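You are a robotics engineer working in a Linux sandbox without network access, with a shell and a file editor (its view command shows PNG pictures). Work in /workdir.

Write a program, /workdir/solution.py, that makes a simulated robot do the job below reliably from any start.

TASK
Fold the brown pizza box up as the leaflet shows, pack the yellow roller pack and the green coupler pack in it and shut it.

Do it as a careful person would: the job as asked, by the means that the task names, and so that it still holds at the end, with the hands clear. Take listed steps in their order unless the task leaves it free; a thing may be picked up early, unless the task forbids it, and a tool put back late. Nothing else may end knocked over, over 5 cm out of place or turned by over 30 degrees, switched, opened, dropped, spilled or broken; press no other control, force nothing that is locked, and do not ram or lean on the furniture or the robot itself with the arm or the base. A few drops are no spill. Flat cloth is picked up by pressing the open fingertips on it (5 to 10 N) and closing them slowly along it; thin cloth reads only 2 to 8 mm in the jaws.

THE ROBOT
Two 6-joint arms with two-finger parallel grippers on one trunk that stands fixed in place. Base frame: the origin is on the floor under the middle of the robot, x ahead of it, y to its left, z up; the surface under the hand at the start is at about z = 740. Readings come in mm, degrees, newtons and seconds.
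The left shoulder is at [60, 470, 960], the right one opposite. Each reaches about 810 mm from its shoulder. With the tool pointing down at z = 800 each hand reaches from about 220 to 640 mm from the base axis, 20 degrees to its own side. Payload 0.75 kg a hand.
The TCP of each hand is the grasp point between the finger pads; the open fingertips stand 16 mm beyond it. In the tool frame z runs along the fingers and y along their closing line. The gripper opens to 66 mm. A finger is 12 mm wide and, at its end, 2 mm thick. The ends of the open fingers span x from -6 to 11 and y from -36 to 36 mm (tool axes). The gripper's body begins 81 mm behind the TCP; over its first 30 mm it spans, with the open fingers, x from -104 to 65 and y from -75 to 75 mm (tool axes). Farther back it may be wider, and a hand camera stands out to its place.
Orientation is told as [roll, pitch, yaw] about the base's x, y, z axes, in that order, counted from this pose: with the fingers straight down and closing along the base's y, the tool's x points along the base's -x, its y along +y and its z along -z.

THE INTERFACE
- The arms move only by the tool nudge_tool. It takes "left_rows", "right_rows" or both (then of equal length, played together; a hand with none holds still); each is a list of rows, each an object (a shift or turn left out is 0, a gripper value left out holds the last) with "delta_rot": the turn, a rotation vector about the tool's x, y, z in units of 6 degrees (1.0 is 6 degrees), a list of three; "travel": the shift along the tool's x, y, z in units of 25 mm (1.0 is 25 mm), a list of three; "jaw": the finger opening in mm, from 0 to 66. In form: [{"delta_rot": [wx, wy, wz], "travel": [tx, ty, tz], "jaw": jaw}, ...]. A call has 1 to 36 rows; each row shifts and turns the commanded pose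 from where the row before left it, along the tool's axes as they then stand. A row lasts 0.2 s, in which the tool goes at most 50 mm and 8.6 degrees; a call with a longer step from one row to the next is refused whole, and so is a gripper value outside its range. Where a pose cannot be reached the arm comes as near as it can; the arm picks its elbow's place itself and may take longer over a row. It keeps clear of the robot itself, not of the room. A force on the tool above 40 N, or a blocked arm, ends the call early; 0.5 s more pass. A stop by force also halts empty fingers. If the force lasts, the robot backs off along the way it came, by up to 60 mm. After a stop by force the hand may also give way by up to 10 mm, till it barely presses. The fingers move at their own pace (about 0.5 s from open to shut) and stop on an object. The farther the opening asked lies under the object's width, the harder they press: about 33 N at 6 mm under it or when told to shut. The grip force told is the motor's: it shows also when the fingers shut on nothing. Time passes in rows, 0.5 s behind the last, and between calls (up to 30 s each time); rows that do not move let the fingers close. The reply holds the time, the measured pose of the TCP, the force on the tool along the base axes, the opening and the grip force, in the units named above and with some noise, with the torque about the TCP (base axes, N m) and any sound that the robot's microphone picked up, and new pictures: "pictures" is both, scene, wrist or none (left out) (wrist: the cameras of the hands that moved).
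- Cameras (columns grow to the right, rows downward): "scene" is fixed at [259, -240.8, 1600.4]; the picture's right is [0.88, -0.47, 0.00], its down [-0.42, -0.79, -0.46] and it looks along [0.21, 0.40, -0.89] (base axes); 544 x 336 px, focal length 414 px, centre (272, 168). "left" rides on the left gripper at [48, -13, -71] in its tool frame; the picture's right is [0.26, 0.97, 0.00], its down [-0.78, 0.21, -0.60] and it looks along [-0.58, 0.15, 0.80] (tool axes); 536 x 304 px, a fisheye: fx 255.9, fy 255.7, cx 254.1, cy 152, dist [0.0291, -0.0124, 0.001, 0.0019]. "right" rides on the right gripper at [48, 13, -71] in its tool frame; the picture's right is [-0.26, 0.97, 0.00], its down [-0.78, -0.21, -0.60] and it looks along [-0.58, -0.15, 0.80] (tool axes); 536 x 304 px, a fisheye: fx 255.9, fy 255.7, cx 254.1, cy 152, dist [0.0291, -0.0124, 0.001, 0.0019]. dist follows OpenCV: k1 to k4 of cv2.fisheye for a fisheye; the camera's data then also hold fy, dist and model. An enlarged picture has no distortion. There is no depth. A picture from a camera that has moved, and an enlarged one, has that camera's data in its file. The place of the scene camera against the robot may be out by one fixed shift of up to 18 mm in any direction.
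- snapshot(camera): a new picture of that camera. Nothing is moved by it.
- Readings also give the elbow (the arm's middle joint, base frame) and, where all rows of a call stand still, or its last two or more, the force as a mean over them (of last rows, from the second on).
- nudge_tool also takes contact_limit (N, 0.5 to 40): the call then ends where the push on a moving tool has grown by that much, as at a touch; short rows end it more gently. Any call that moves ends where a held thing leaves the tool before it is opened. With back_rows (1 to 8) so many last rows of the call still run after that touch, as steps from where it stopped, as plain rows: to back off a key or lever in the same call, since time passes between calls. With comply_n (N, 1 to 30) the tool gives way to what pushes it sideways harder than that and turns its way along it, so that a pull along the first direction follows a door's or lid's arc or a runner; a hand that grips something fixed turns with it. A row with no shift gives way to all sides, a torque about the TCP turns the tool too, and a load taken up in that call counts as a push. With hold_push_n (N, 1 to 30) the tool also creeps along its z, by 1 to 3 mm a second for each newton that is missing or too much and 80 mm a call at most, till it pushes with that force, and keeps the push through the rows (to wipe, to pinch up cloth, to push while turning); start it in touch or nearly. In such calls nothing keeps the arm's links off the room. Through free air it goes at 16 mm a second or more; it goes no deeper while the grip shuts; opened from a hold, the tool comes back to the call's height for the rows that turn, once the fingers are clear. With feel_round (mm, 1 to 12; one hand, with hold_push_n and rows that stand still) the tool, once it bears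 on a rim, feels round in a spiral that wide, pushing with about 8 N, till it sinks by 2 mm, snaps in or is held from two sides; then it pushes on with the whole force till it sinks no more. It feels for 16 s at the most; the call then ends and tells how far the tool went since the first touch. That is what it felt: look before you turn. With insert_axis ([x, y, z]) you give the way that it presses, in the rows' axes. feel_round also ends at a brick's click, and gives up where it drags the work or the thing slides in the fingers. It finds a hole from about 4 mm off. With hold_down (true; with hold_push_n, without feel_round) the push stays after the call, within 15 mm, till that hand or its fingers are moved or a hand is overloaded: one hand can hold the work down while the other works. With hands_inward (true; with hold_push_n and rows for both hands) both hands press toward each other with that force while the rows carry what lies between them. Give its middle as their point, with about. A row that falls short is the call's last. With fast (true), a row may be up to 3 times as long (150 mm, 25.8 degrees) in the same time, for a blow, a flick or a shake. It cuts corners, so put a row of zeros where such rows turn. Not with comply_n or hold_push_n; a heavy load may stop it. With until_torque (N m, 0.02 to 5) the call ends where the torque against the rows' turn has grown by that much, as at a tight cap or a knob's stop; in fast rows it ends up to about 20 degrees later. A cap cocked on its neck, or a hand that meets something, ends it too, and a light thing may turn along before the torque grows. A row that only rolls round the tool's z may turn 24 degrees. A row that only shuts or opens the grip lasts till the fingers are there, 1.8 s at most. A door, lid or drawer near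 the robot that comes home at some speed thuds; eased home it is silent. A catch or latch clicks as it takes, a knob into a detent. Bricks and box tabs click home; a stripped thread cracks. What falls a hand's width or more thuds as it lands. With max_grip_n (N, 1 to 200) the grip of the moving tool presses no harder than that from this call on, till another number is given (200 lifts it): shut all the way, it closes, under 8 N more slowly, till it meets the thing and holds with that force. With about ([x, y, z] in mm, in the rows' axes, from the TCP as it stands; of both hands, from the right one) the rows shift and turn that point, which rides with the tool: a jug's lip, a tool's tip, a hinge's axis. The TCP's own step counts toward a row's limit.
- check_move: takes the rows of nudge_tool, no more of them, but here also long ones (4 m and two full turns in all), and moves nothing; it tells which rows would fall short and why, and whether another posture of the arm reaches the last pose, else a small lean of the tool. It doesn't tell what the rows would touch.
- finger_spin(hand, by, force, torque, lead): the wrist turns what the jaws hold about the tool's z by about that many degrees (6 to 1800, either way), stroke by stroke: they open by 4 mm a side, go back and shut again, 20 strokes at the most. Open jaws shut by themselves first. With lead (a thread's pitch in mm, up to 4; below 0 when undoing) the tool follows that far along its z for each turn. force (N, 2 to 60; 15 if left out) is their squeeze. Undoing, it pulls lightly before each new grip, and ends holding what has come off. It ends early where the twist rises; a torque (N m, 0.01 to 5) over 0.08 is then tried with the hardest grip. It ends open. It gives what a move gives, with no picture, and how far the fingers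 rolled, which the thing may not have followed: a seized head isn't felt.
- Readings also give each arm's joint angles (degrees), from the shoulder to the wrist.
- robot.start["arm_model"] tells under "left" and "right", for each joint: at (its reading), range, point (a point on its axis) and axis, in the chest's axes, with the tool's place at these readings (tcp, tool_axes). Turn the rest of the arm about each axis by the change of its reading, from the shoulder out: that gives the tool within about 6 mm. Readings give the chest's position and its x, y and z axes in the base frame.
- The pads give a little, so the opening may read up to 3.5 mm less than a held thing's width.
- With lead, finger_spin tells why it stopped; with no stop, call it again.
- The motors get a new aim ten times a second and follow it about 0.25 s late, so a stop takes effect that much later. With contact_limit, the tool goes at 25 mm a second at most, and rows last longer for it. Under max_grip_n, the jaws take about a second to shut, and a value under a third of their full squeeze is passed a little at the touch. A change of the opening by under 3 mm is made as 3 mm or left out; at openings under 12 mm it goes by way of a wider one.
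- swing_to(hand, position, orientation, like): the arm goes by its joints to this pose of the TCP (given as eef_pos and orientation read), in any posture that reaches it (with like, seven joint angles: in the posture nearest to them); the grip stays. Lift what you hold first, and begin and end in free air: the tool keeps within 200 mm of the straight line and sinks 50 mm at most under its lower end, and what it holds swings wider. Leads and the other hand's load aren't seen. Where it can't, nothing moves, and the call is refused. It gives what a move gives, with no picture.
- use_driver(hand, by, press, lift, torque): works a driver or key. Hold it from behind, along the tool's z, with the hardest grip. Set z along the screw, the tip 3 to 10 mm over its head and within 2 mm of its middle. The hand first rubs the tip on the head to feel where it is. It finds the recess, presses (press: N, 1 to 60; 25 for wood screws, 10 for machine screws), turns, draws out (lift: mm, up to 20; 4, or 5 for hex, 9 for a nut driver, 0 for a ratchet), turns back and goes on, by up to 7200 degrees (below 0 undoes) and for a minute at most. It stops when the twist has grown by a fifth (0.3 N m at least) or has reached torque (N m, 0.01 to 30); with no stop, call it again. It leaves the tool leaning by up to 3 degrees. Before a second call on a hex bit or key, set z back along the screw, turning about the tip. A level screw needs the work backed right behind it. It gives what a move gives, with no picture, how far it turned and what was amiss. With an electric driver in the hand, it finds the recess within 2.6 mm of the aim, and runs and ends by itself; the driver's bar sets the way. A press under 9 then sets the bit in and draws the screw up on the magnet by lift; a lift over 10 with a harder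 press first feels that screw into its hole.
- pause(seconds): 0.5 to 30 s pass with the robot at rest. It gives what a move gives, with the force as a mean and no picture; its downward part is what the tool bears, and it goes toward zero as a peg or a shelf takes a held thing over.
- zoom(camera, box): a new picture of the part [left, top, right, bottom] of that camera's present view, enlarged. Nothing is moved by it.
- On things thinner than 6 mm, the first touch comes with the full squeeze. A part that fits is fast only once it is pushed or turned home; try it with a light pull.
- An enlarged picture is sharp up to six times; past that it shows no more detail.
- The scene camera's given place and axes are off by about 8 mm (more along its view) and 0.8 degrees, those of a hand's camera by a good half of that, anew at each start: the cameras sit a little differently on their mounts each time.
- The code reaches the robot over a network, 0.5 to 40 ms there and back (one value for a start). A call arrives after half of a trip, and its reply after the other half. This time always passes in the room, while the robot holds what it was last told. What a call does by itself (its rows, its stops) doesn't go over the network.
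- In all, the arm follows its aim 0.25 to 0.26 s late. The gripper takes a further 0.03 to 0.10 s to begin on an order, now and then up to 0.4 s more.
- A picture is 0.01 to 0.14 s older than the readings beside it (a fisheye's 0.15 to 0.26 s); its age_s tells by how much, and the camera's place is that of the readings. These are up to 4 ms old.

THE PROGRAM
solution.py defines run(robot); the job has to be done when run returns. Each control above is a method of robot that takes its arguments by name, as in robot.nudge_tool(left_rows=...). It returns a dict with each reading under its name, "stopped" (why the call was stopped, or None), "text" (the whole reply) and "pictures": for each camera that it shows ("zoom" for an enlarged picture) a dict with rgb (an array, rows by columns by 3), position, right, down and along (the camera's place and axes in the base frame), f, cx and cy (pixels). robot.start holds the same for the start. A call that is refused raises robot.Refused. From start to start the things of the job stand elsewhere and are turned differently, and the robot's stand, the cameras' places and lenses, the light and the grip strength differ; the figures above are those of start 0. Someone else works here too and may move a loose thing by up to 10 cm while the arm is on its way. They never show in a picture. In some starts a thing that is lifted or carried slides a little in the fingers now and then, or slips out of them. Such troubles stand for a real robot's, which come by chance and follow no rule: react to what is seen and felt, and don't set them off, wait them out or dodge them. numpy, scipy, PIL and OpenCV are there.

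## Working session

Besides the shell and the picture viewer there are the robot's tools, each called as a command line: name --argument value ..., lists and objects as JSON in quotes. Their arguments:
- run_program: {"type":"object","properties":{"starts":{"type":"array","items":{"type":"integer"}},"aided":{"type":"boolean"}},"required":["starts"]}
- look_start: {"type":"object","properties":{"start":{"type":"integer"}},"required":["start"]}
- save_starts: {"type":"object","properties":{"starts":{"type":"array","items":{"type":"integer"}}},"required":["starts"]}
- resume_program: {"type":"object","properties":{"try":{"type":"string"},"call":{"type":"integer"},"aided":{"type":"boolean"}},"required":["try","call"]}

Start 0 reads:
time: 0.0
left_eef_pos: [415.3, 249.6, 972.8]
left_orientation: [0.4, 0.7, -0.1]
left_contact_force: [1.0, 0.4, -1.0]
left_moment: [0.02, -0.03, -0.01]
left_finger_gap: 65.9
left_grasp_force: 0.0
left_joint angles: [31.8, 13.6, 0.0, 89.0, 0.1, 78.3, 31.6]
left_elbow: [169.1, 401.8, 1238.1]
right_eef_pos: [349.2, -47.1, 989.1]
right_orientation: [-0.8, 0.6, 0.2]
right_contact_force: [0.2, 0.4, -0.1]
right_moment: [0.01, -0.02, -0.01]
right_finger_gap: 65.9
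right_grasp_force: 0.0
right_joint angles: [55.6, 33.7, 0.0, 53.9, 0.1, 93.4, 55.3]
right_elbow: [181.9, -291.9, 1176.9]
chest position: [-0.0, 0.0, 959.9]
chest axes: [[1.0, 0.0, 0.0], [0.0, 1.0, 0.0], [0.0, 0.0, 1.0]]
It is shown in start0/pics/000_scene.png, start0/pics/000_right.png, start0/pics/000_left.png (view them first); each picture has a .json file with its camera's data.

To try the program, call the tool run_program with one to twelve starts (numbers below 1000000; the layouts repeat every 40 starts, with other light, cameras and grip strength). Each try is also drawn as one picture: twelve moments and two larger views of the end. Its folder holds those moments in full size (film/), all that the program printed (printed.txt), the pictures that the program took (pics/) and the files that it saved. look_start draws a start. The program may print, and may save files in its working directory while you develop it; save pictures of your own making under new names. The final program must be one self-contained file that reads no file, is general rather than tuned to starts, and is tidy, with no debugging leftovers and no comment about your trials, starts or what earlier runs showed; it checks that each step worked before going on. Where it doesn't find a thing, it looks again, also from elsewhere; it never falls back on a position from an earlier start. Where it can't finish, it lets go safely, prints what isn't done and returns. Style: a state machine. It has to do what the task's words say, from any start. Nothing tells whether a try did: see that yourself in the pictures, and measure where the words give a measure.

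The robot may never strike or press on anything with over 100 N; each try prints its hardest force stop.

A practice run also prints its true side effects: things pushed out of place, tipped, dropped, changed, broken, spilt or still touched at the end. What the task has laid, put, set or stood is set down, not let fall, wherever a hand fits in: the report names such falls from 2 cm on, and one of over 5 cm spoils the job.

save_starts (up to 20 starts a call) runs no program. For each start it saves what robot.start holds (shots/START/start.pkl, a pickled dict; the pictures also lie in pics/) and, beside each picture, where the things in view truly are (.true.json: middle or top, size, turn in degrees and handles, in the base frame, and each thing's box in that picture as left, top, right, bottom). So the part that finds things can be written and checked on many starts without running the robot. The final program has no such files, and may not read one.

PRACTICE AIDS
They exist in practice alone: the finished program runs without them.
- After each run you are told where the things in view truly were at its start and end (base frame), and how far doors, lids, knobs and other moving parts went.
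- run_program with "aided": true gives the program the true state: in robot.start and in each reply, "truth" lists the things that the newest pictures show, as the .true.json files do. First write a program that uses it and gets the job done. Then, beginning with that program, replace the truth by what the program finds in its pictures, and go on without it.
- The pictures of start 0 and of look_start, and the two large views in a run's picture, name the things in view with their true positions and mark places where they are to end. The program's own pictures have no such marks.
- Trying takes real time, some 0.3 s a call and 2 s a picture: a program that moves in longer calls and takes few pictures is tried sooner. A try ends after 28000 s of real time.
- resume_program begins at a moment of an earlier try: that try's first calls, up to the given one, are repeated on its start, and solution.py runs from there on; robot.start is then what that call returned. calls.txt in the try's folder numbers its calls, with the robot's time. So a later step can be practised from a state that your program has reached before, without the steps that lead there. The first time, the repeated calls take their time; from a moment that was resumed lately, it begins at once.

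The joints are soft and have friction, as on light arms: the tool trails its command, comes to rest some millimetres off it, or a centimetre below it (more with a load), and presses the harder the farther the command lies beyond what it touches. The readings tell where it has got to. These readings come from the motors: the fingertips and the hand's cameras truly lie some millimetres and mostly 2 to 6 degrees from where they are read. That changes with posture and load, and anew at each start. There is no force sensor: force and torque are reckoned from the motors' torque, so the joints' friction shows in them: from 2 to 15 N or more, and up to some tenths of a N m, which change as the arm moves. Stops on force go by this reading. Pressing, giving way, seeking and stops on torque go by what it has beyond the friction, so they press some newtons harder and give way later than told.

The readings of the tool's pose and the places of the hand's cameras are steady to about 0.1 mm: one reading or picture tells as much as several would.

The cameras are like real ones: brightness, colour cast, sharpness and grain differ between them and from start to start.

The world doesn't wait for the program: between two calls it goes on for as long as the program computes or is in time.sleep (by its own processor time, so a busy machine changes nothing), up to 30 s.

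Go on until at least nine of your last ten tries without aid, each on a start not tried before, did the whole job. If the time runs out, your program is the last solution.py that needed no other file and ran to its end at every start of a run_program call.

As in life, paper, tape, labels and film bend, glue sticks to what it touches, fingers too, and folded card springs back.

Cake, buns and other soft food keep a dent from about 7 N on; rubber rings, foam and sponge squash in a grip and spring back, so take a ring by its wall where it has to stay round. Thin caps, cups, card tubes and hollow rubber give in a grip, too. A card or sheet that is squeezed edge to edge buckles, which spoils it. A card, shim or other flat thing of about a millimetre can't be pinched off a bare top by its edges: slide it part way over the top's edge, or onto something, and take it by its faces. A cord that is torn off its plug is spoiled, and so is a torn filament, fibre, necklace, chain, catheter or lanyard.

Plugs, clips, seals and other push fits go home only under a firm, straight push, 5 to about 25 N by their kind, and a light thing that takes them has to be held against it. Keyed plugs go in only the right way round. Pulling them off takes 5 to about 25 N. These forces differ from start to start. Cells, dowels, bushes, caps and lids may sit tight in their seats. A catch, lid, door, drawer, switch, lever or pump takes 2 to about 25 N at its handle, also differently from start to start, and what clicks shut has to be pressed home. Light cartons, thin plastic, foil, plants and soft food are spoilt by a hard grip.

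```bash
cd /workdir; ls -laR . | head -50; cat start0/pics/*.json; nproc; free -g; python3 -c "import cv2, numpy, scipy; print(cv2.__version__, numpy.__version__, scipy.__version__)"
```

```text
.:
total 16
drwxr-xr-x  4 agent agent 4096 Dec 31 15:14 .
drwxr-xr-x 22 root  root  4096 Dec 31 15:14 ..
drwxr-xr-x  2 agent agent 4096 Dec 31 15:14 pics
drwxr-xr-x  3 agent agent 4096 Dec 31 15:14 start0

./pics:
total 8
drwxr-xr-x 2 agent agent 4096 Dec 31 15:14 .
drwxr-xr-x 4 agent agent 4096 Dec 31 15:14 ..

./start0:
total 12
drwxr-xr-x 3 agent agent 4096 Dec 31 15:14 .
drwxr-xr-x 4 agent agent 4096 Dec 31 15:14 ..
drwxr-xr-x 2 agent agent 4096 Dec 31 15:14 pics

./start0/pics:
total 796
drwxr-xr-x 2 agent agent   4096 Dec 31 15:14 .
drwxr-xr-x 3 agent agent   4096 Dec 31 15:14 ..
-rw-r--r-- 1 agent agent    271 Jan  1  1970 000_left.json
-rw-r--r-- 1 agent agent 268242 Jan  1  1970 000_left.png
-rw-r--r-- 1 agent agent    273 Jan  1  1970 000_right.json
-rw-r--r-- 1 agent agent 241792 Jan  1  1970 000_right.png
-rw-r--r-- 1 agent agent    195 Jan  1  1970 000_scene.json
-rw-r--r-- 1 agent agent 276839 Jan  1  1970 000_scene.png
{"position": [367.6, 236.3, 1044.2], "right": [-0.2542, 0.9671, 0.0096], "down": [0.7845, 0.2003, 0.5869], "along": [0.5657, 0.1567, -0.8096], "f": 255.9, "cx": 254.1, "cy": 152.0, "fy": 255.7, "dist": [0.0291, -0.0124, 0.001, 0.0019], "model": "fisheye", "age_s": 0.187}{"position": [302.0, -34.3, 1060.6], "right": [0.2518, 0.9677, -0.0165], "down": [0.7838, -0.1939, 0.5899], "along": [0.5676, -0.1615, -0.8073], "f": 255.9, "cx": 254.1, "cy": 152.0, "fy": 255.7, "dist": [0.0291, -0.0124, 0.001, 0.0019], "model": "fisheye", "age_s": 0.225}{"position": [259.0, -240.8, 1600.4], "right": [0.882, -0.4713, 0.0], "down": [-0.4197, -0.7854, -0.455], "along":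 [0.2144, 0.4013, -0.8905], "f": 414.1, "cx": 272.0, "cy": 168.0, "age_s": 0.051}2
               total        used        free      shared  buff/cache   available
Mem:               3           0           3           0           0           3
Swap:              0           0           0
4.12.0 2.3.5 1.16.1
```

View /workdir/start0/pics/000_scene.png

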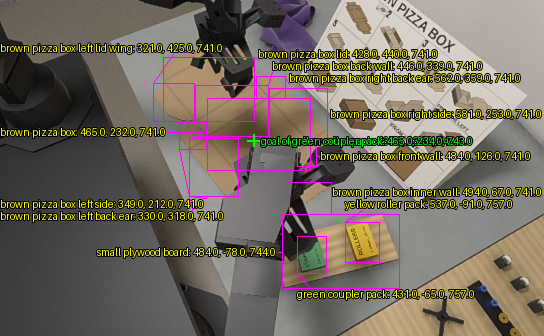

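View /workdir/start0/pics/000_right.png

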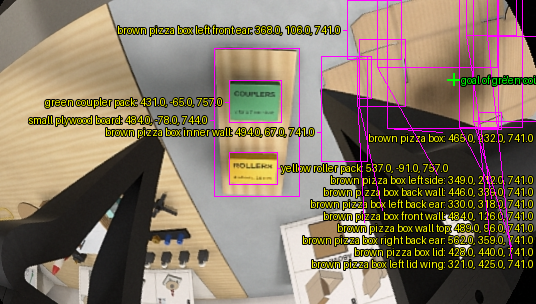

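View /workdir/start0/pics/000_left.png

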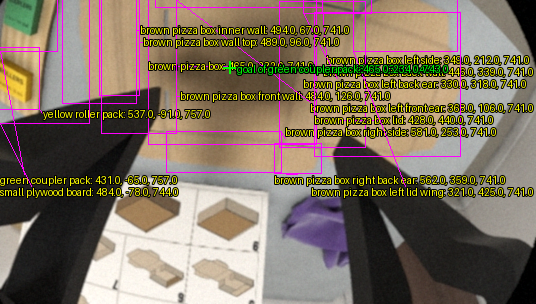

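save_starts --starts '[0,1,2,3,4,5,6,7,8,9,10,11,12,13,14,15,16,17,18,19]'

```text
shots/0: start.pkl, pics/000_scene.true.json, pics/000_right.true.json, pics/000_left.true.json
shots/1: start.pkl, pics/000_scene.true.json, pics/000_right.true.json, pics/000_left.true.json
shots/2: start.pkl, pics/000_scene.true.json, pics/000_right.true.json, pics/000_left.true.json
shots/3: start.pkl, pics/000_scene.true.json, pics/000_right.true.json, pics/000_left.true.json
shots/4: start.pkl, pics/000_scene.true.json, pics/000_right.true.json, pics/000_left.true.json
shots/5: start.pkl, pics/000_scene.true.json, pics/000_right.true.json, pics/000_left.true.json
shots/6: start.pkl, pics/000_scene.true.json, pics/000_right.true.json, pics/000_left.true.json
shots/7: start.pkl, pics/000_scene.true.json, pics/000_right.true.json, pics/000_left.true.json
shots/8: start.pkl, pics/000_scene.true.json, pics/000_right.true.json, pics/000_left.true.json
shots/9: start.pkl, pics/000_scene.true.json, pics/000_right.true.json, pics/000_left.true.json
shots/10: start.pkl, pics/000_scene.true.json, pics/000_right.true.json, pics/000_left.true.json
shots/11: start.pkl, pics/000_scene.true.json, pics/000_right.true.json, pics/000_left.true.json
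shots/12: start.pkl, pics/000_scene.true.json, pics/000_right.true.json, pics/000_left.true.json
shots/13: start.pkl, pics/000_scene.true.json, pics/000_right.true.json, pics/000_left.true.json
shots/14: start.pkl, pics/000_scene.true.json, pics/000_right.true.json, pics/000_left.true.json
shots/15: start.pkl, pics/000_scene.true.json, pics/000_right.true.json, pics/000_left.true.json
shots/16: start.pkl, pics/000_scene.true.json, pics/000_right.true.json, pics/000_left.true.json
shots/17: start.pkl, pics/000_scene.true.json, pics/000_right.true.json, pics/000_left.true.json
shots/18: start.pkl, pics/000_scene.true.json, pics/000_right.true.json, pics/000_left.true.json
shots/19: start.pkl, pics/000_scene.true.json, pics/000_right.true.json, pics/000_left.true.json
```

```bash
cd /workdir; ls -R shots/0; python3 -c "
import json
d=json.load(open('shots/0/pics/000_scene.true.json'))
print(type(d))
for x in (d if isinstance(d,list) else d.items()): print(x)
import pickle
s=pickle.load(open('shots/0/start.pkl','rb'))
for k,v in s.items():
    if k!='pictures': print(k, v)
print({k:{a:(b if a!='rgb' else b.shape) for a,b in v.items()} for k,v in s['pictures'].items()})
"
```

```text
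shots/0:
pics
start.pkl

shots/0/pics:
000_left.json
000_left.png
000_left.true.json
000_right.json
000_right.png
000_right.true.json
000_scene.json
000_scene.png
000_scene.true.json
<class 'dict'>
('time_s', 0.0)
('things', [{'name': 'brown pizza box', 'centre': [465.0, 232.0, 741.0], 'size': [183.0, 163.0, 3.0], 'yaw': 10.0, 'tilt': 0, 'foot_top_z': [740.0, 743.0], 'box': [207, 98, 310, 170]}, {'name': 'yellow roller pack', 'centre': [537.0, -91.0, 757.0], 'size': [70.0, 46.0, 17.0], 'yaw': 76.0, 'tilt': 0, 'foot_top_z': [749.0, 766.0], 'box': [345, 222, 379, 262]}, {'name': 'brown pizza box inside', 'top': [465.0, 234.0, 743.0], 'size': [156.0, 126.0], 'yaw': 10.0}, {'name': 'green coupler pack', 'centre': [431.0, -65.0, 757.0], 'size': [62.0, 50.0, 16.0], 'yaw': 76.0, 'tilt': 0, 'foot_top_z': [749.0, 765.0], 'box': [297, 236, 326, 273]}, {'name': 'brown pizza box left side', 'centre': [349.0, 212.0, 741.0], 'moves': 'turns', 'axis': [-0.18, 0.98, 0.0], 'pivot': [375.0, 216.0, 741.0], 'now': 0.0, 'shut_open': [90.0, 0.0], 'box': [189, 138, 238, 196]}, {'name': 'brown pizza box back wall', 'centre': [446.0, 339.0, 741.0], 'moves': 'turns', 'axis': [0.98, 0.18, 0.0], 'pivot': [450.0, 313.0, 741.0], 'now': -0.0, 'shut_open': [90.0, 0.0], 'box': [195, 85, 268, 136]}, {'name': 'brown pizza box left back ear', 'centre': [330.0, 318.0, 741.0], 'handles': [[336.0, 342.0, 741.0]], 'moves': 'turns', 'axis': [0.98, 0.18, 0.0], 'pivot': [334.0, 289.0, 741.0], 'now': 0.0, 'shut_open': [90.0, 0.0], 'box': [179, 122, 206, 149]}, {'name': 'brown pizza box front wall', 'centre': [484.0, 126.0, 741.0], 'moves': 'turns', 'axis': [-0.98, -0.18, 0.0], 'pivot': [479.0, 152.0, 741.0], 'now': -0.0, 'shut_open': [90.0, 0.0], 'box': [297, 142, 316, 166]}, {'name': 'brown pizza box left front ear',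 'centre': [368.0, 106.0, 741.0], 'handles': [[382.0, 85.0, 741.0]], 'moves': 'turns', 'axis': [-0.98, -0.18, 0.0], 'pivot': [362.0, 135.0, 741.0], 'now': -0.0, 'shut_open': [90.0, 0.0]}, {'name': 'small plywood board', 'centre': [484.0, -78.0, 744.0], 'size': [100.0, 240.0, 9.0], 'yaw': 76.0, 'tilt': 0, 'foot_top_z': [740.0, 749.0], 'box': [282, 214, 399, 288]}, {'name': 'brown pizza box right side', 'centre': [581.0, 253.0, 741.0], 'moves': 'turns', 'axis': [0.18, -0.98, 0.0], 'pivot': [555.0, 249.0, 741.0], 'now': 0.0, 'shut_open': [90.0, 0.0], 'box': [269, 88, 327, 142]}, {'name': 'brown pizza box wall top', 'centre': [489.0, 96.0, 741.0], 'moves': 'turns', 'axis': [-0.98, -0.18, 0.0], 'pivot': [489.0, 100.0, 741.0], 'now': -0.0, 'shut_open': [90.0, 0.0]}, {'name': 'brown pizza box right back ear', 'centre': [562.0, 359.0, 741.0], 'handles': [[554.0, 381.0, 741.0]], 'moves': 'turns', 'axis': [0.98, 0.18, 0.0], 'pivot': [568.0, 330.0, 741.0], 'now': 0.0, 'shut_open': [90.0, 0.0], 'box': [256, 76, 285, 98]}, {'name': 'brown pizza box lid', 'centre': [428.0, 440.0, 741.0], 'moves': 'turns', 'axis': [0.98, 0.18, 0.0], 'pivot': [441.0, 365.0, 741.0], 'now': 0.0, 'shut_open': [90.0, 0.0], 'box': [163, 57, 254, 121]}, {'name': 'brown pizza box inner wall', 'centre': [494.0, 67.0, 741.0], 'handles': [[498.0, 50.0, 741.0]], 'moves': 'turns', 'axis': [-0.98, -0.18, 0.0], 'pivot': [490.0, 93.0, 741.0], 'now': -0.0, 'shut_open': [90.0, 0.0], 'box': [289, 182, 331, 214]}, {'name': 'brown pizza box left lid wing', 'centre': [321.0, 425.0, 741.0], 'handles': [[303.0, 434.0, 741.0]], 'moves': 'turns', 'axis': [-0.18, 0.98, 0.0], 'pivot': [342.0, 425.0, 741.0], 'now': 0.0, 'shut_open': [90.0, 0.0], 'box': [153, 83, 194, 121]}])
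stopped None
text time: 0.0
left_eef_pos: [415.3, 249.6, 972.8]
left_orientation: [0.4, 0.7, -0.1]
left_contact_force: [1.0, 0.4, -1.0]
left_moment: [0.02, -0.03, -0.01]
left_finger_gap: 65.9
left_grasp_force: 0.0
left_joint angles: [31.8, 13.6, 0.0, 89.0, 0.1, 78.3, 31.6]
left_elbow: [169.1, 401.8, 1238.1]
right_eef_pos: [349.2, -47.1, 989.1]
right_orientation: [-0.8, 0.6, 0.2]
right_contact_force: [0.2, 0.4, -0.1]
right_moment: [0.01, -0.02, -0.01]
right_finger_gap: 65.9
right_grasp_force: 0.0
right_joint angles: [55.6, 33.7, 0.0, 53.9, 0.1, 93.4, 55.3]
right_elbow: [181.9, -291.9, 1176.9]
chest position: [-0.0, 0.0, 959.9]
chest axes: [[1.0, 0.0, 0.0], [0.0, 1.0, 0.0], [0.0, 0.0, 1.0]]
time 0.0
left_eef_pos [415.3, 249.6, 972.8]
left_orientation [0.4, 0.7, -0.1]
left_contact_force [1.0, 0.4, -1.0]
left_moment [0.02, -0.03, -0.01]
left_finger_gap 65.9
left_grasp_force 0.0
left_joint angles [31.8, 13.6, 0.0, 89.0, 0.1, 78.3, 31.6]
left_elbow [169.1, 401.8, 1238.1]
right_eef_pos [349.2, -47.1, 989.1]
right_orientation [-0.8, 0.6, 0.2]
right_contact_force [0.2, 0.4, -0.1]
right_moment [0.01, -0.02, -0.01]
right_finger_gap 65.9
right_grasp_force 0.0
right_joint angles [55.6, 33.7, 0.0, 53.9, 0.1, 93.4, 55.3]
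right_elbow [181.9, -291.9, 1176.9]
chest position [-0.0, 0.0, 959.9]
chest axes [[1.0, 0.0, 0.0], [0.0, 1.0, 0.0], [0.0, 0.0, 1.0]]
arm_model {'left': {'at': [31.79, 13.56, 0.0, 88.98, 0.07, 78.33, 31.62], 'range': [[-175.0, 175.0], [-104.0, 70.0], [0.0, 0.0], [2.0, 178.0], [-175.0, 175.0], [-105.0, 126.0], [-175.0, 175.0]], 'point': [[60.0, 470.0, -48.0], [60.0, 470.0, 0.0], [60.0, 470.0, 0.0], [169.0, 402.4, 277.7], [335.0, 299.6, 234.2], [417.9, 248.2, 212.5], [416.5, 248.9, 107.8]], 'axis': [[0.0, 0.0, -1.0], [0.5267, 0.85, 0.0], [0.0, 0.0, 0.0], [0.5267, 0.85, 0.0], [-0.8297, 0.5142, 0.2173], [0.5265, 0.8502, -0.0012], [0.0136, -0.007, 0.9999]], 'slides': [False, False, False, False, False, False, False], 'tcp': [415.3, 249.6, 12.8], 'tool_axes': [[-0.9999, 0.0017, 0.0128], [0.0018, 1.0, 0.007], [-0.0128, 0.007, -0.9999]]}, 'right': {'at': [55.57, 33.71, 0.0, 53.93, 0.12, 93.37, 55.28], 'range': [[-175.0, 175.0], [-104.0, 70.0], [0.0, 0.0], [2.0, 178.0], [-175.0, 175.0], [-105.0, 126.0], [-175.0, 175.0]], 'point': [[60.0, -470.0, -48.0], [60.0, -470.0, 0.0], [60.0, -470.0, 0.0], [182.1, -291.8, 216.5], [295.1, -127.0, 224.8], [351.6, -44.6, 228.9], [350.4, -46.0, 124.2]], 'axis': [[0.0, 0.0, 1.0], [-0.8248, 0.5654, 0.0], [0.0, 0.0, 0.0], [-0.8248, 0.5654, 0.0], [0.565, 0.8241, 0.0413], [-0.8248, 0.5654, 0.0021], [-0.0116, -0.0132, -0.9998]], 'slides': [False, False, False, False, False, False, False], 'tcp': [349.4, -47.2, 29.2], 'tool_axes': [[-0.9999, -0.0043, 0.0109], [-0.0044, 0.9999, -0.0132], [-0.0108, -0.0132, -0.9999]]}}
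{'scene': {'position': array([ 259. , -240.8, 1600.4]), 'right': array([ 0.882 , -0.4713,  0.    ]), 'down': array([-0.4197, -0.7854, -0.455 ]), 'along': array([ 0.2144,  0.4013, -0.8905]), 'f': 414.1, 'cx': 272.0, 'cy': 168.0, 'age_s': 0.051, 'rgb': (336, 544, 3)}, 'right': {'position': array([ 302. ,  -34.3, 1060.6]), 'right': array([ 0.2518,  0.9677, -0.0165]), 'down': array([ 0.7838, -0.1939,  0.5899]), 'along': array([ 0.5676, -0.1615, -0.8073]), 'f': 255.9, 'cx': 254.1, 'cy': 152.0, 'fy': 255.7, 'dist': array([ 0.0291, -0.0124,  0.001 ,  0.0019]), 'model': 'fisheye', 'age_s': 0.225, 'rgb': (304, 536, 3)}, 'left': {'position': array([ 367.6,  236.3, 1044.2]), 'right': array([-0.2542,  0.9671,  0.0096]), 'down': array([0.7845, 0.2003, 0.5869]), 'along': array([ 0.5657,  0.1567, -0.8096]), 'f': 255.9, 'cx': 254.1, 'cy': 152.0, 'fy': 255.7, 'dist': array([ 0.0291, -0.0124,  0.001 ,  0.0019]), 'model': 'fisheye', 'age_s': 0.187, 'rgb': (304, 536, 3)}}
```

save_starts --starts '[20,21,22,23,24,25,26,27,28,29,30,31,32,33,34,35,36,37,38,39]'

```text
shots/20: start.pkl, pics/000_scene.true.json, pics/000_right.true.json, pics/000_left.true.json
shots/21: start.pkl, pics/000_scene.true.json, pics/000_right.true.json, pics/000_left.true.json
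shots/22: start.pkl, pics/000_scene.true.json, pics/000_right.true.json, pics/000_left.true.json
shots/23: start.pkl, pics/000_scene.true.json, pics/000_right.true.json, pics/000_left.true.json
shots/24: start.pkl, pics/000_scene.true.json, pics/000_right.true.json, pics/000_left.true.json
shots/25: start.pkl, pics/000_scene.true.json, pics/000_right.true.json, pics/000_left.true.json
shots/26: start.pkl, pics/000_scene.true.json, pics/000_right.true.json, pics/000_left.true.json
shots/27: start.pkl, pics/000_scene.true.json, pics/000_right.true.json, pics/000_left.true.json
shots/28: start.pkl, pics/000_scene.true.json, pics/000_right.true.json, pics/000_left.true.json
shots/29: start.pkl, pics/000_scene.true.json, pics/000_right.true.json, pics/000_left.true.json
shots/30: start.pkl, pics/000_scene.true.json, pics/000_right.true.json, pics/000_left.true.json
shots/31: start.pkl, pics/000_scene.true.json, pics/000_right.true.json, pics/000_left.true.json
shots/32: start.pkl, pics/000_scene.true.json, pics/000_right.true.json, pics/000_left.true.json
shots/33: start.pkl, pics/000_scene.true.json, pics/000_right.true.json, pics/000_left.true.json
shots/34: start.pkl, pics/000_scene.true.json, pics/000_right.true.json, pics/000_left.true.json
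shots/35: start.pkl, pics/000_scene.true.json, pics/000_right.true.json, pics/000_left.true.json
shots/36: start.pkl, pics/000_scene.true.json, pics/000_right.true.json, pics/000_left.true.json
shots/37: start.pkl, pics/000_scene.true.json, pics/000_right.true.json, pics/000_left.true.json
shots/38: start.pkl, pics/000_scene.true.json, pics/000_right.true.json, pics/000_left.true.json
shots/39: start.pkl, pics/000_scene.true.json, pics/000_right.true.json, pics/000_left.true.json
```

```bash
cd /workdir; mkdir -p view; cat > mont.py <<'E'
import sys, numpy as np, cv2
def mont(files, cols, out, scale=1.0, labels=None):
    ims=[cv2.imread(f) if isinstance(f,str) else f for f in files]
    ims=[cv2.resize(i,None,fx=scale,fy=scale,interpolation=cv2.INTER_AREA if scale<1 else cv2.INTER_CUBIC) for i in ims]
    h=max(i.shape[0] for i in ims); w=max(i.shape[1] for i in ims)
    rows=(len(ims)+cols-1)//cols
    M=np.zeros((rows*h,cols*w,3),np.uint8)
    for k,i in enumerate(ims):
        r,c=divmod(k,cols); M[r*h:r*h+i.shape[0],c*w:c*w+i.shape[1]]=i
        l=labels[k] if labels else (files[k].split('/')[-1][:-4] if isinstance(files[k],str) else str(k))
        cv2.putText(M,str(l),(c*w+3,r*h+14),cv2.FONT_HERSHEY_SIMPLEX,0.5,(0,0,0),3)
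        cv2.putText(M,str(l),(c*w+3,r*h+14),cv2.FONT_HERSHEY_SIMPLEX,0.5,(0,255,255),1)
    cv2.imwrite(out,M)
if __name__=='__main__':
    mont(sys.argv[4:],int(sys.argv[2]),sys.argv[1],float(sys.argv[3]))
E
python3 -c "
from mont import mont
mont([f'shots/{i}/pics/000_scene.png' for i in range(12)],3,'view/a.png',1,list(range(12)))
import json
for i in range(40):
    T={}
    for c in ['scene','left','right']:
        for t in json.load(open(f'shots/{i}/pics/000_{c}.true.json'))['things']: T[t['name']]=t
    print(i,[(n,t.get('centre',t.get('top')),t['size'],t['yaw']) for n,t in T.items() if 'size' in t and 'inside' not in n])
" | sed 's/\.0//g'
```

```text
0 [('brown pizza box', [465, 232, 741], [183, 163, 3], 10), ('yellow roller pack', [537, -91, 757], [70, 46, 17], 76), ('green coupler pack', [431, -65, 757], [62, 50, 16], 76), ('small plywood board', [484, -78, 744], [100, 240, 9], 76)]
1 [('brown pizza box', [364, 103, 741], [183, 163, 3], 28), ('yellow roller pack', [415, -206, 757], [70, 46, 17], 90), ('green coupler pack', [305, -206, 757], [62, 50, 16], 90), ('small plywood board', [360, -206, 744], [100, 240, 9], 90)]
2 [('brown pizza box', [352, 41, 741], [183, 163, 3], 34), ('yellow roller pack', [337, -273, 757], [70, 46, 17], -87), ('green coupler pack', [447, -267, 757], [62, 50, 16], -87), ('small plywood board', [392, -270, 744], [100, 240, 9], -87)]
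3 [('brown pizza box', [411, 91, 741], [183, 163, 3], 18), ('yellow roller pack', [291, -223, 757], [70, 46, 17], -97), ('green coupler pack', [400, -237, 757], [62, 50, 16], -97), ('small plywood board', [345, -230, 744], [100, 240, 9], -97), ('cross coupler', [545, -385, 753], [77, 77, 26], -45), ('nylon spacer', [640, -380, 758], [12, 12, 20], -90)]
4 [('brown pizza box', [381, 75, 742], [183, 163, 3], -17), ('yellow roller pack', [384, -288, 757], [70, 46, 17], -78), ('green coupler pack', [492, -265, 757], [62, 50, 16], -78), ('small plywood board', [438, -277, 744], [100, 240, 9], -78)]
5 [('brown pizza box', [459, 211, 741], [183, 163, 3], -2), ('yellow roller pack', [334, -112, 757], [70, 46, 17], -86), ('green coupler pack', [444, -105, 757], [62, 50, 16], -86), ('small plywood board', [389, -109, 744], [100, 240, 9], -86)]
6 [('brown pizza box', [380, 126, 741], [183, 163, 3], -5), ('yellow roller pack', [556, -203, 757], [70, 46, 17], 99), ('green coupler pack', [447, -221, 757], [62, 50, 16], 99)]
7 [('brown pizza box', [351, 43, 741], [183, 163, 3], 4), ('yellow roller pack', [298, -282, 757], [70, 46, 17], -107), ('green coupler pack', [403, -314, 757], [62, 50, 16], -107), ('small plywood board', [350, -298, 744], [100, 240, 9], -107), ('cross coupler', [495, -485, 753], [77, 77, 26], -45)]
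8 [('brown pizza box', [350, 140, 741], [183, 163, 3], 10), ('yellow roller pack', [349, -165, 757], [70, 46, 17], -82), ('green coupler pack', [458, -150, 757], [62, 50, 16], -82), ('small plywood board', [403, -158, 744], [100, 240, 9], -82)]
9 [('brown pizza box', [339, 105, 741], [183, 163, 3], 18), ('yellow roller pack', [308, -193, 757], [70, 46, 17], -106), ('green coupler pack', [413, -224, 757], [62, 50, 16], -106), ('small plywood board', [360, -208, 744], [100, 240, 9], -106), ('box leaflet', [623, -41, 873], [420, 193, 265], -86)]
10 [('brown pizza box', [393, 93, 742], [183, 163, 3], -14), ('yellow roller pack', [382, -277, 757], [70, 46, 17], -85), ('green coupler pack', [491, -267, 757], [62, 50, 16], -85), ('small plywood board', [436, -272, 744], [100, 240, 9], -85), ('cross coupler', [545, -435, 753], [77, 77, 26], -45)]
11 [('brown pizza box', [333, 76, 741], [183, 163, 3], 7), ('yellow roller pack', [467, -277, 757], [70, 46, 17], 65), ('green coupler pack', [367, -231, 757], [62, 50, 16], 65), ('small plywood board', [417, -254, 744], [100, 240, 9], 65)]
12 [('brown pizza box', [462, -4, 741], [183, 163, 3], -2), ('yellow roller pack', [428, -255, 757], [70, 46, 17], -96), ('green coupler pack', [538, -267, 757], [62, 50, 16], -96), ('small plywood board', [483, -261, 744], [100, 240, 9], -96)]
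13 [('brown pizza box', [352, 67, 741], [183, 163, 3], 20), ('yellow roller pack', [361, -277, 757], [70, 46, 17], -87), ('green coupler pack', [471, -271, 757], [62, 50, 16], -87), ('small plywood board', [416, -274, 744], [100, 240, 9], -87)]
14 [('brown pizza box', [393, 133, 741], [183, 163, 3], 35), ('yellow roller pack', [335, -184, 757], [70, 46, 17], -66), ('green coupler pack', [436, -138, 757], [62, 50, 16], -66), ('small plywood board', [385, -161, 744], [100, 240, 9], -66)]
15 [('brown pizza box', [318, 13, 741], [183, 163, 3], 17), ('yellow roller pack', [309, -328, 757], [70, 46, 17], -95), ('green coupler pack', [418, -337, 757], [62, 50, 16], -95), ('small plywood board', [363, -332, 744], [100, 240, 9], -95), ('cross coupler', [495, -485, 753], [77, 77, 26], -45), ('nylon spacer', [590, -480, 758], [12, 12, 20], -90)]
16 [('brown pizza box', [275, 159, 742], [183, 163, 3], -33), ('yellow roller pack', [414, -170, 757], [70, 46, 17], 92), ('green coupler pack', [304, -175, 757], [62, 50, 16], 92), ('small plywood board', [359, -172, 744], [100, 240, 9], 92)]
17 [('brown pizza box', [370, 78, 741], [183, 163, 3], 19), ('yellow roller pack', [376, -218, 757], [70, 46, 17], -86), ('green coupler pack', [486, -211, 757], [62, 50, 16], -86), ('small plywood board', [431, -215, 744], [100, 240, 9], -86)]
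18 [('brown pizza box', [297, 87, 741], [183, 163, 3], -2), ('yellow roller pack', [294, -245, 757], [70, 46, 17], -94), ('green coupler pack', [404, -252, 757], [62, 50, 16], -94), ('small plywood board', [349, -249, 744], [100, 240, 9], -94), ('box leaflet', [624, -91, 873], [420, 193, 265], -86)]
19 [('brown pizza box', [384, 115, 742], [183, 163, 3], -14), ('yellow roller pack', [385, -304, 757], [70, 46, 17], 19), ('green coupler pack', [349, -199, 757], [62, 50, 16], 19), ('small plywood board', [367, -251, 744], [100, 240, 9], 19)]
20 [('brown pizza box', [401, 136, 741], [183, 163, 3], 9), ('yellow roller pack', [390, -226, 757], [70, 46, 17], -91), ('green coupler pack', [500, -228, 757], [62, 50, 16], -91), ('small plywood board', [445, -227, 744], [100, 240, 9], -91), ('cross coupler', [545, -385, 753], [77, 77, 26], -45)]
21 [('brown pizza box', [371, 132, 741], [183, 163, 3], 8), ('yellow roller pack', [429, -164, 757], [70, 46, 17], 92), ('green coupler pack', [319, -167, 757], [62, 50, 16], 92), ('small plywood board', [374, -165, 744], [100, 240, 9], 92)]
22 [('brown pizza box', [437, 95, 742], [183, 163, 3], -1), ('yellow roller pack', [302, -224, 757], [70, 46, 17], -89), ('green coupler pack', [412, -221, 757], [62, 50, 16], -89), ('small plywood board', [357, -222, 744], [100, 240, 9], -89), ('cross coupler', [545, -385, 753], [77, 77, 26], -45), ('box leaflet', [709, -28, 873], [420, 193, 265], -96)]
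23 [('brown pizza box', [394, 51, 742], [183, 163, 3], -2), ('yellow roller pack', [329, -218, 757], [70, 46, 17], -88), ('green coupler pack', [439, -215, 757], [62, 50, 16], -88), ('small plywood board', [384, -216, 744], [100, 240, 9], -88), ('cross coupler', [495, -435, 753], [77, 77, 26], -45)]
24 [('brown pizza box', [392, 154, 741], [183, 163, 3], 5), ('yellow roller pack', [388, -183, 757], [70, 46, 17], -115), ('green coupler pack', [488, -230, 757], [62, 50, 16], -115), ('small plywood board', [438, -207, 744], [100, 240, 9], -115)]
25 [('brown pizza box', [315, 102, 741], [183, 163, 3], 0), ('yellow roller pack', [313, -278, 757], [70, 46, 17], 0), ('green coupler pack', [313, -168, 757], [62, 50, 16], 0), ('box leaflet', [580, 38, 873], [420, 193, 265], -104), ('small plywood board', [313, -223, 744], [100, 240, 9], 0)]
26 [('brown pizza box', [434, 105, 741], [183, 163, 3], 7), ('yellow roller pack', [459, -195, 757], [70, 46, 17], 91), ('green coupler pack', [349, -197, 757], [62, 50, 16], 91), ('small plywood board', [404, -196, 744], [100, 240, 9], 91)]
27 [('brown pizza box', [348, 159, 741], [183, 163, 3], -3), ('yellow roller pack', [298, -178, 757], [70, 46, 17], -77), ('green coupler pack', [405, -153, 757], [62, 50, 16], -77), ('small plywood board', [351, -166, 744], [100, 240, 9], -77)]
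28 [('brown pizza box', [364, 70, 741], [183, 163, 3], -17), ('yellow roller pack', [334, -247, 757], [70, 46, 17], -94), ('green coupler pack', [444, -254, 757], [62, 50, 16], -94), ('small plywood board', [389, -251, 744], [100, 240, 9], -94), ('cross coupler', [545, -435, 753], [77, 77, 26], -45), ('nylon spacer', [640, -460, 758], [12, 12, 20], -90), ('teal gear motor', [545, -536, 758], [72, 74, 36], -90), ('pin rack', [640, -475, 747], [122, 28, 14], -90)]
29 [('brown pizza box', [358, 205, 742], [183, 163, 3], -13), ('yellow roller pack', [314, -142, 757], [70, 46, 17], -113), ('green coupler pack', [415, -185, 757], [62, 50, 16], -113), ('small plywood board', [364, -164, 744], [100, 240, 9], -113)]
30 [('brown pizza box', [354, 106, 741], [183, 163, 3], 0), ('yellow roller pack', [464, -158, 757], [70, 46, 17], 89), ('green coupler pack', [354, -156, 757], [62, 50, 16], 89), ('small plywood board', [409, -157, 744], [100, 240, 9], 89)]
31 [('brown pizza box', [364, 147, 741], [183, 163, 3], -19), ('yellow roller pack', [323, -171, 757], [70, 46, 17], -76), ('green coupler pack', [430, -145, 757], [62, 50, 16], -76), ('small plywood board', [377, -158, 744], [100, 240, 9], -76)]
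32 [('brown pizza box', [416, 113, 741], [183, 163, 3], 10), ('yellow roller pack', [380, -188, 757], [70, 46, 17], -103), ('green coupler pack', [487, -214, 757], [62, 50, 16], -103), ('small plywood board', [434, -201, 744], [100, 240, 9], -103), ('cross coupler', [595, -385, 753], [77, 77, 26], -45)]
33 [('brown pizza box', [460, 126, 741], [183, 163, 3], 3), ('yellow roller pack', [367, -291, 757], [70, 46, 17], 5), ('green coupler pack', [357, -182, 757], [62, 50, 16], 5), ('cross coupler', [595, -385, 753], [77, 77, 26], -45), ('small plywood board', [362, -236, 744], [100, 240, 9], 5), ('teal gear motor', [595, -486, 758], [72, 74, 36], -90), ('nylon spacer', [690, -410, 758], [12, 12, 20], -90), ('brass thumb nut', [690, -470, 754], [18, 18, 13], -90), ('pin rack', [690, -425, 747], [122, 28, 14], -90), ('roller post', [765, -358, 760], [20, 14, 41], -90)]
34 [('brown pizza box', [411, 91, 741], [183, 163, 3], 10), ('yellow roller pack', [309, -282, 757], [70, 46, 17], -89), ('green coupler pack', [419, -280, 757], [62, 50, 16], -89), ('small plywood board', [364, -281, 744], [100, 240, 9], -89)]
35 [('brown pizza box', [379, 77, 741], [183, 163, 3], 29), ('yellow roller pack', [331, -234, 757], [70, 46, 17], -172), ('green coupler pack', [345, -343, 757], [62, 50, 16], -172), ('small plywood board', [338, -288, 744], [100, 240, 9], -172)]
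36 [('brown pizza box', [352, 66, 742], [183, 163, 3], -12), ('yellow roller pack', [347, -352, 757], [70, 46, 17], 16), ('green coupler pack', [317, -246, 757], [62, 50, 16], 16), ('small plywood board', [332, -299, 744], [100, 240, 9], 16), ('box leaflet', [652, 4, 873], [420, 193, 265], -83)]
37 [('brown pizza box', [416, 156, 741], [183, 163, 3], 22), ('yellow roller pack', [334, -109, 757], [70, 46, 17], -90), ('green coupler pack', [444, -110, 757], [62, 50, 16], -90), ('small plywood board', [389, -110, 744], [100, 240, 9], -90)]
38 [('brown pizza box', [425, 118, 741], [183, 163, 3], -9), ('yellow roller pack', [393, -262, 757], [70, 46, 17], -88), ('green coupler pack', [503, -258, 757], [62, 50, 16], -88), ('small plywood board', [448, -260, 744], [100, 240, 9], -88), ('cross coupler', [595, -385, 753], [77, 77, 26], -45), ('teal gear motor', [595, -486, 758], [72, 74, 36], -90), ('nylon spacer', [690, -410, 758], [12, 12, 20], -90)]
39 [('brown pizza box', [287, 74, 741], [183, 163, 3], 24), ('yellow roller pack', [307, -245, 757], [70, 46, 17], -77), ('green coupler pack', [415, -221, 757], [62, 50, 16], -77), ('small plywood board', [361, -233, 744], [100, 240, 9], -77), ('cross coupler', [495, -435, 753], [77, 77, 26], -45), ('nylon spacer', [590, -460, 758], [12, 12, 20], -90), ('roller post', [665, -408, 760], [20, 14, 41], -90), ('pin rack', [590, -475, 747], [122, 28, 14], -90), ('brass thumb nut', [590, -490, 754], [18, 18, 13], -90), ('teal gear motor', [495, -536, 758], [72, 74, 36], -90)]
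```

View /workdir/view/a.png

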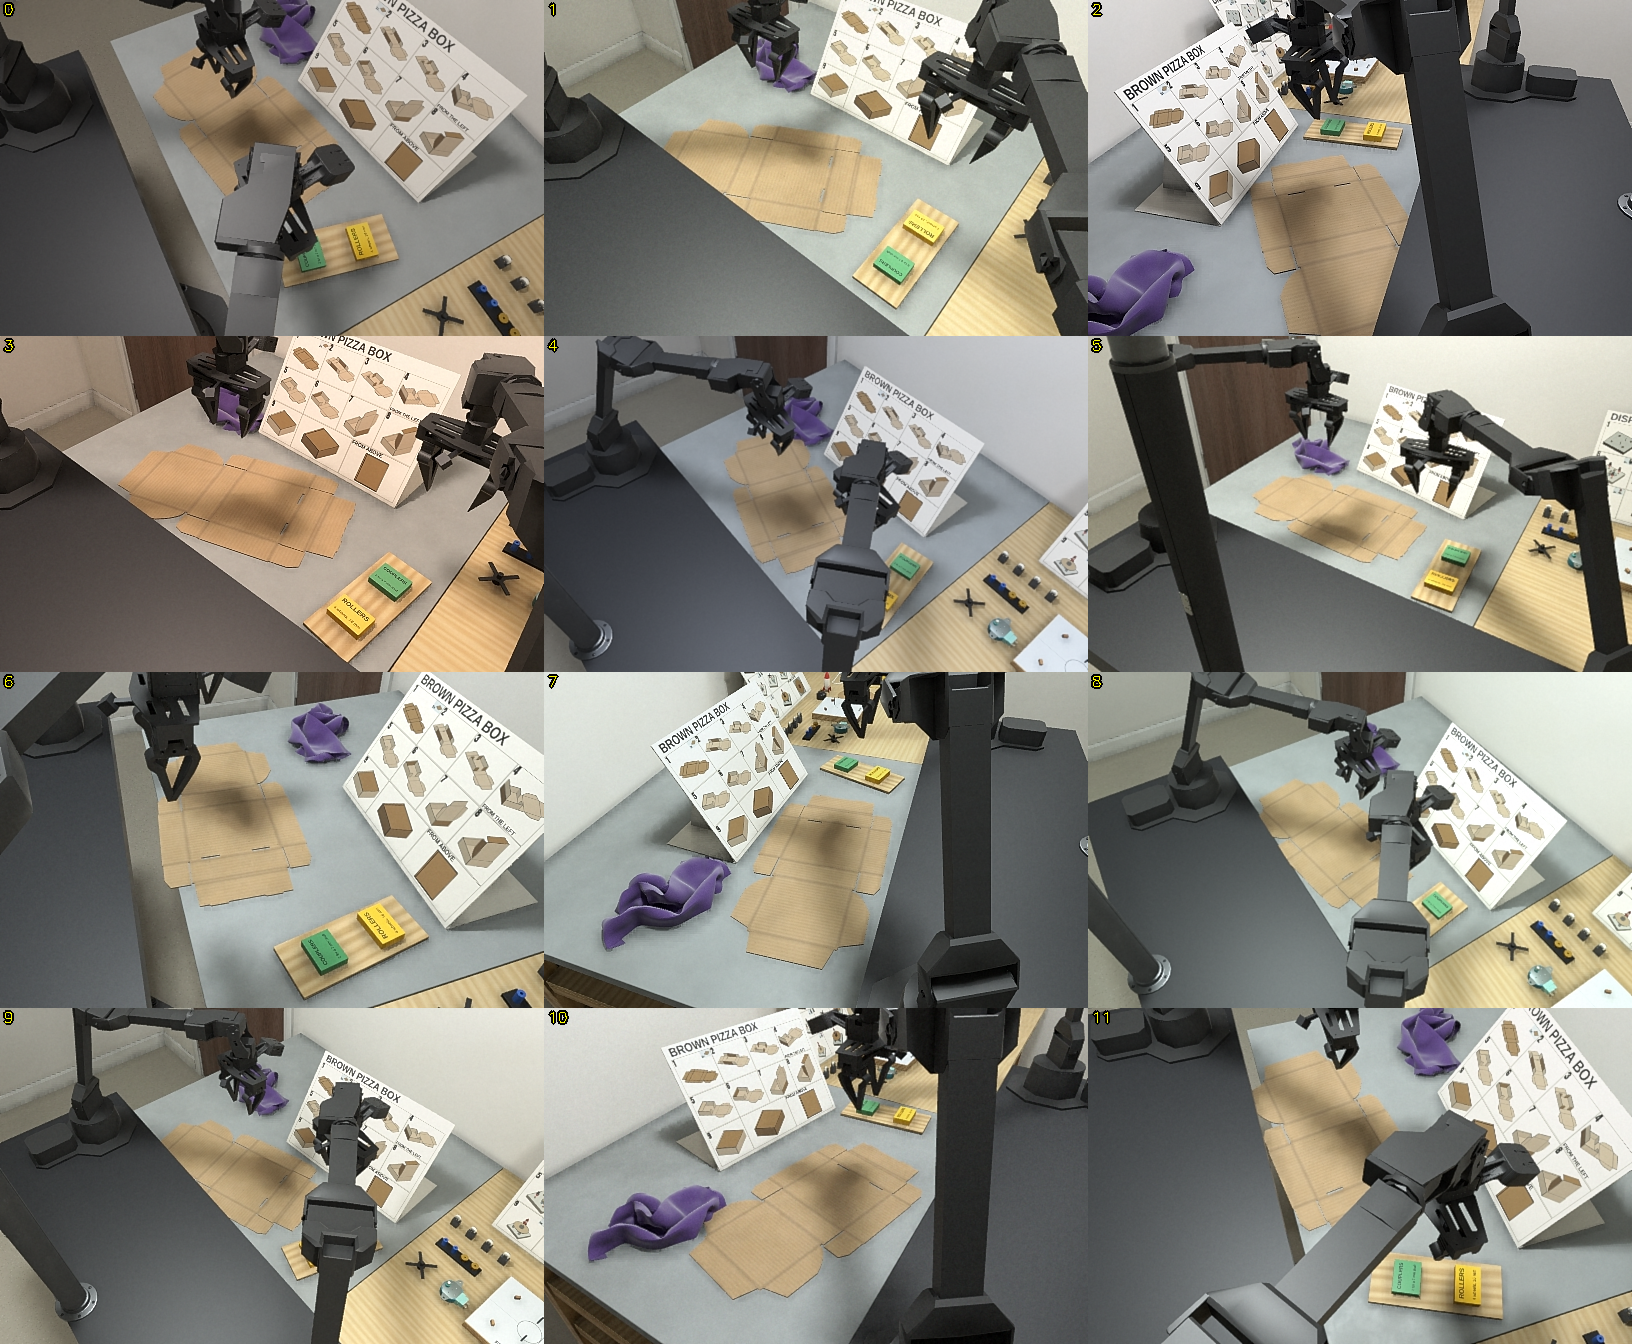

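```bash
cd /workdir; cat > solution.py <<'E'
def run(robot):
    for box in ([340,0,544,260],[380,20,470,110],[440,40,544,140],[340,70,440,170],[410,100,544,200],[400,160,500,240],[140,60,330,240],[150,150,320,240],[150,60,300,160]):
        r=robot.zoom(camera='scene',box=box)
        print({k:(v if k!='rgb' else v.shape) for k,v in r['pictures']['zoom'].items()})
    print(r.keys())
    print(r['text'])
    import json
    for t in r['truth']: print(t)
E
python3 - <<'E'
import json,numpy as np
T={}
for i in [6,25,30,12]:
  T={}
  for c in ['scene','left','right']:
    for t in json.load(open(f'shots/{i}/pics/000_{c}.true.json'))['things']: T[t['name']]=t
  b=T['brown pizza box']; a=np.radians(b['yaw']); R=np.array([[np.cos(a),-np.sin(a),0],[np.sin(a),np.cos(a),0],[0,0,1]])
  print(i)
  for n,t in T.items():
    if 'pivot' in t:
        f=lambda p: np.round(R.T@(np.array(p)-b['centre']),0)
        print(n[16:],'c',f(t['centre']),'piv',f(t['pivot']),'ax',np.round(R.T@t['axis'],1),[f(h) for h in t.get('handles',[])],t['now'],t['shut_open'])
E
```

```text
6
back wall c [  1. 108.   0.] piv [-0. 82.  0.] ax [1. 0. 0.] [] -0.0 [90.0, 0.0]
left back ear c [-118.  108.    0.] piv [-118.   78.    0.] ax [1. 0. 0.] [array([-108.,  130.,    0.])] 0.0 [90.0, 0.0]
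left side c [-117.   -0.    0.] piv [-91.   0.   0.] ax [-0.  1.  0.] [] -0.0 [90.0, 0.0]
right back ear c [118. 109.   0.] piv [119.  79.   0.] ax [1. 0. 0.] [array([114., 131.,   0.])] 0.0 [90.0, 0.0]
right side c [118.   1.   0.] piv [92.  1.  0.] ax [ 0. -1.  0.] [] 0.0 [90.0, 0.0]
lid c [ -0. 212.   0.] piv [  0. 136.   0.] ax [1. 0. 0.] [] 0.0 [90.0, 0.0]
front wall c [   0. -107.    0.] piv [  1. -81.   0.] ax [-1. -0.  0.] [] -0.0 [90.0, 0.0]
left lid wing c [-108.  214.    0.] piv [-87. 211.   0.] ax [-0.  1.  0.] [array([-124.,  227.,    0.])] 0.0 [90.0, 0.0]
left front ear c [-117. -108.    0.] piv [-118.  -79.    0.] ax [-1. -0.  0.] [array([-107., -130.,    0.])] -0.0 [90.0, 0.0]
right lid wing c [108. 215.   0.] piv [ 87. 212.   0.] ax [ 0. -1.  0.] [array([124., 228.,   0.])] 0.0 [90.0, 0.0]
wall top c [   1. -137.    0.] piv [   1. -134.    0.] ax [-1. -0.  0.] [] -0.0 [90.0, 0.0]
right front ear c [ 119. -107.    0.] piv [119. -77.   0.] ax [-1. -0.  0.] [array([ 115., -129.,    0.])] -0.0 [90.0, 0.0]
25
back wall c [ -1. 108.   0.] piv [-1. 81.  0.] ax [1. 0. 0.] [] -0.0 [90.0, 0.0]
right side c [118.   0.   0.] piv [91.  0.  0.] ax [ 0. -1.  0.] [] 0.0 [90.0, 0.0]
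front wall c [   0. -109.    0.] piv [  0. -82.   0.] ax [-1.  0.  0.] [] -0.0 [90.0, 0.0]
right back ear c [117. 108.   0.] piv [118.  78.   0.] ax [1. 0. 0.] [array([113., 130.,   0.])] 0.0 [90.0, 0.0]
left side c [-118.   -1.    0.] piv [-92.  -1.   0.] ax [0. 1. 0.] [] 0.0 [90.0, 0.0]
wall top c [   1. -139.    0.] piv [   1. -135.    0.] ax [-1.  0.  0.] [] -0.0 [90.0, 0.0]
left back ear c [-119.  107.    0.] piv [-119.   77.    0.] ax [1. 0. 0.] [array([-108.,  129.,    0.])] 0.0 [90.0, 0.0]
right front ear c [ 118. -107.    0.] piv [119. -78.   0.] ax [-1.  0.  0.] [array([ 114., -130.,    0.])] -0.0 [90.0, 0.0]
left front ear c [-118. -109.    0.] piv [-119.  -79.    0.] ax [-1.  0.  0.] [array([-107., -131.,    0.])] -0.0 [90.0, 0.0]
inner wall c [   1. -168.    0.] piv [   1. -142.    0.] ax [-1.  0.  0.] [array([   1., -186.,    0.])] -0.0 [90.0, 0.0]
30
back wall c [  1. 109.   0.] piv [ 1. 82.  0.] ax [1. 0. 0.] [] -0.0 [90.0, 0.0]
right back ear c [119. 107.   0.] piv [119.  78.   0.] ax [1. 0. 0.] [array([115., 130.,   0.])] 0.0 [90.0, 0.0]
lid c [  1. 212.   0.] piv [  1. 135.   0.] ax [1. 0. 0.] [] 0.0 [90.0, 0.0]
inner wall c [  -1. -167.    0.] piv [   0. -141.    0.] ax [-1.  0.  0.] [array([  -1., -185.,    0.])] -0.0 [90.0, 0.0]
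left back ear c [-117.  108.    0.] piv [-118.   79.    0.] ax [1. 0. 0.] [array([-107.,  131.,    0.])] 0.0 [90.0, 0.0]
right side c [118.   0.   0.] piv [92.  0.  0.] ax [ 0. -1.  0.] [] 0.0 [90.0, 0.0]
right lid wing c [109. 214.   0.] piv [ 88. 211.   0.] ax [ 0. -1.  0.] [array([125., 227.,   0.])] 0.0 [90.0, 0.0]
wall top c [   0. -138.    0.] piv [   0. -134.    0.] ax [-1.  0.  0.] [] -0.0 [90.0, 0.0]
left side c [-118.    1.    0.] piv [-91.   1.   0.] ax [0. 1. 0.] [] 0.0 [90.0, 0.0]
left lid wing c [-106.  215.    0.] piv [-86. 212.   0.] ax [0. 1. 0.] [array([-123.,  228.,    0.])] 0.0 [90.0, 0.0]
front wall c [   0. -108.    0.] piv [  0. -81.   0.] ax [-1.  0.  0.] [] -0.0 [90.0, 0.0]
12
left back ear c [-118.  108.    0.] piv [-119.   78.    0.] ax [1. 0. 0.] [array([-108.,  130.,    0.])] 0.0 [90.0, 0.0]
left side c [-118.   -0.    0.] piv [-91.  -0.   0.] ax [-0.  1.  0.] [] 0.0 [90.0, 0.0]
left lid wing c [-108.  214.    0.] piv [-87. 211.   0.] ax [-0.  1.  0.] [array([-124.,  227.,    0.])] 0.0 [90.0, 0.0]
back wall c [  0. 109.   0.] piv [ 0. 82.  0.] ax [1. 0. 0.] [] -0.0 [90.0, 0.0]
lid c [ -0. 211.   0.] piv [  0. 135.   0.] ax [1. 0. 0.] [] 0.0 [90.0, 0.0]
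left front ear c [-117. -107.    0.] piv [-118.  -78.    0.] ax [-1. -0.  0.] [array([-107., -130.,    0.])] -0.0 [90.0, 0.0]
front wall c [   1. -108.    0.] piv [  1. -81.   0.] ax [-1. -0.  0.] [] -0.0 [90.0, 0.0]
right back ear c [118. 108.   0.] piv [119.  79.   0.] ax [1. 0. 0.] [array([113., 131.,   0.])] 0.0 [90.0, 0.0]
lid flap c [  0. 310.   0.] piv [ -0. 288.   0.] ax [1. 0. 0.] [array([ -0., 325.,   0.])] 0.0 [90.0, 0.0]
inner wall c [   1. -167.    0.] piv [   1. -141.    0.] ax [-1. -0.  0.] [array([   0., -185.,    0.])] -0.0 [90.0, 0.0]
right side c [119.   0.   0.] piv [92.  0.  0.] ax [ 0. -1.  0.] [] 0.0 [90.0, 0.0]
```

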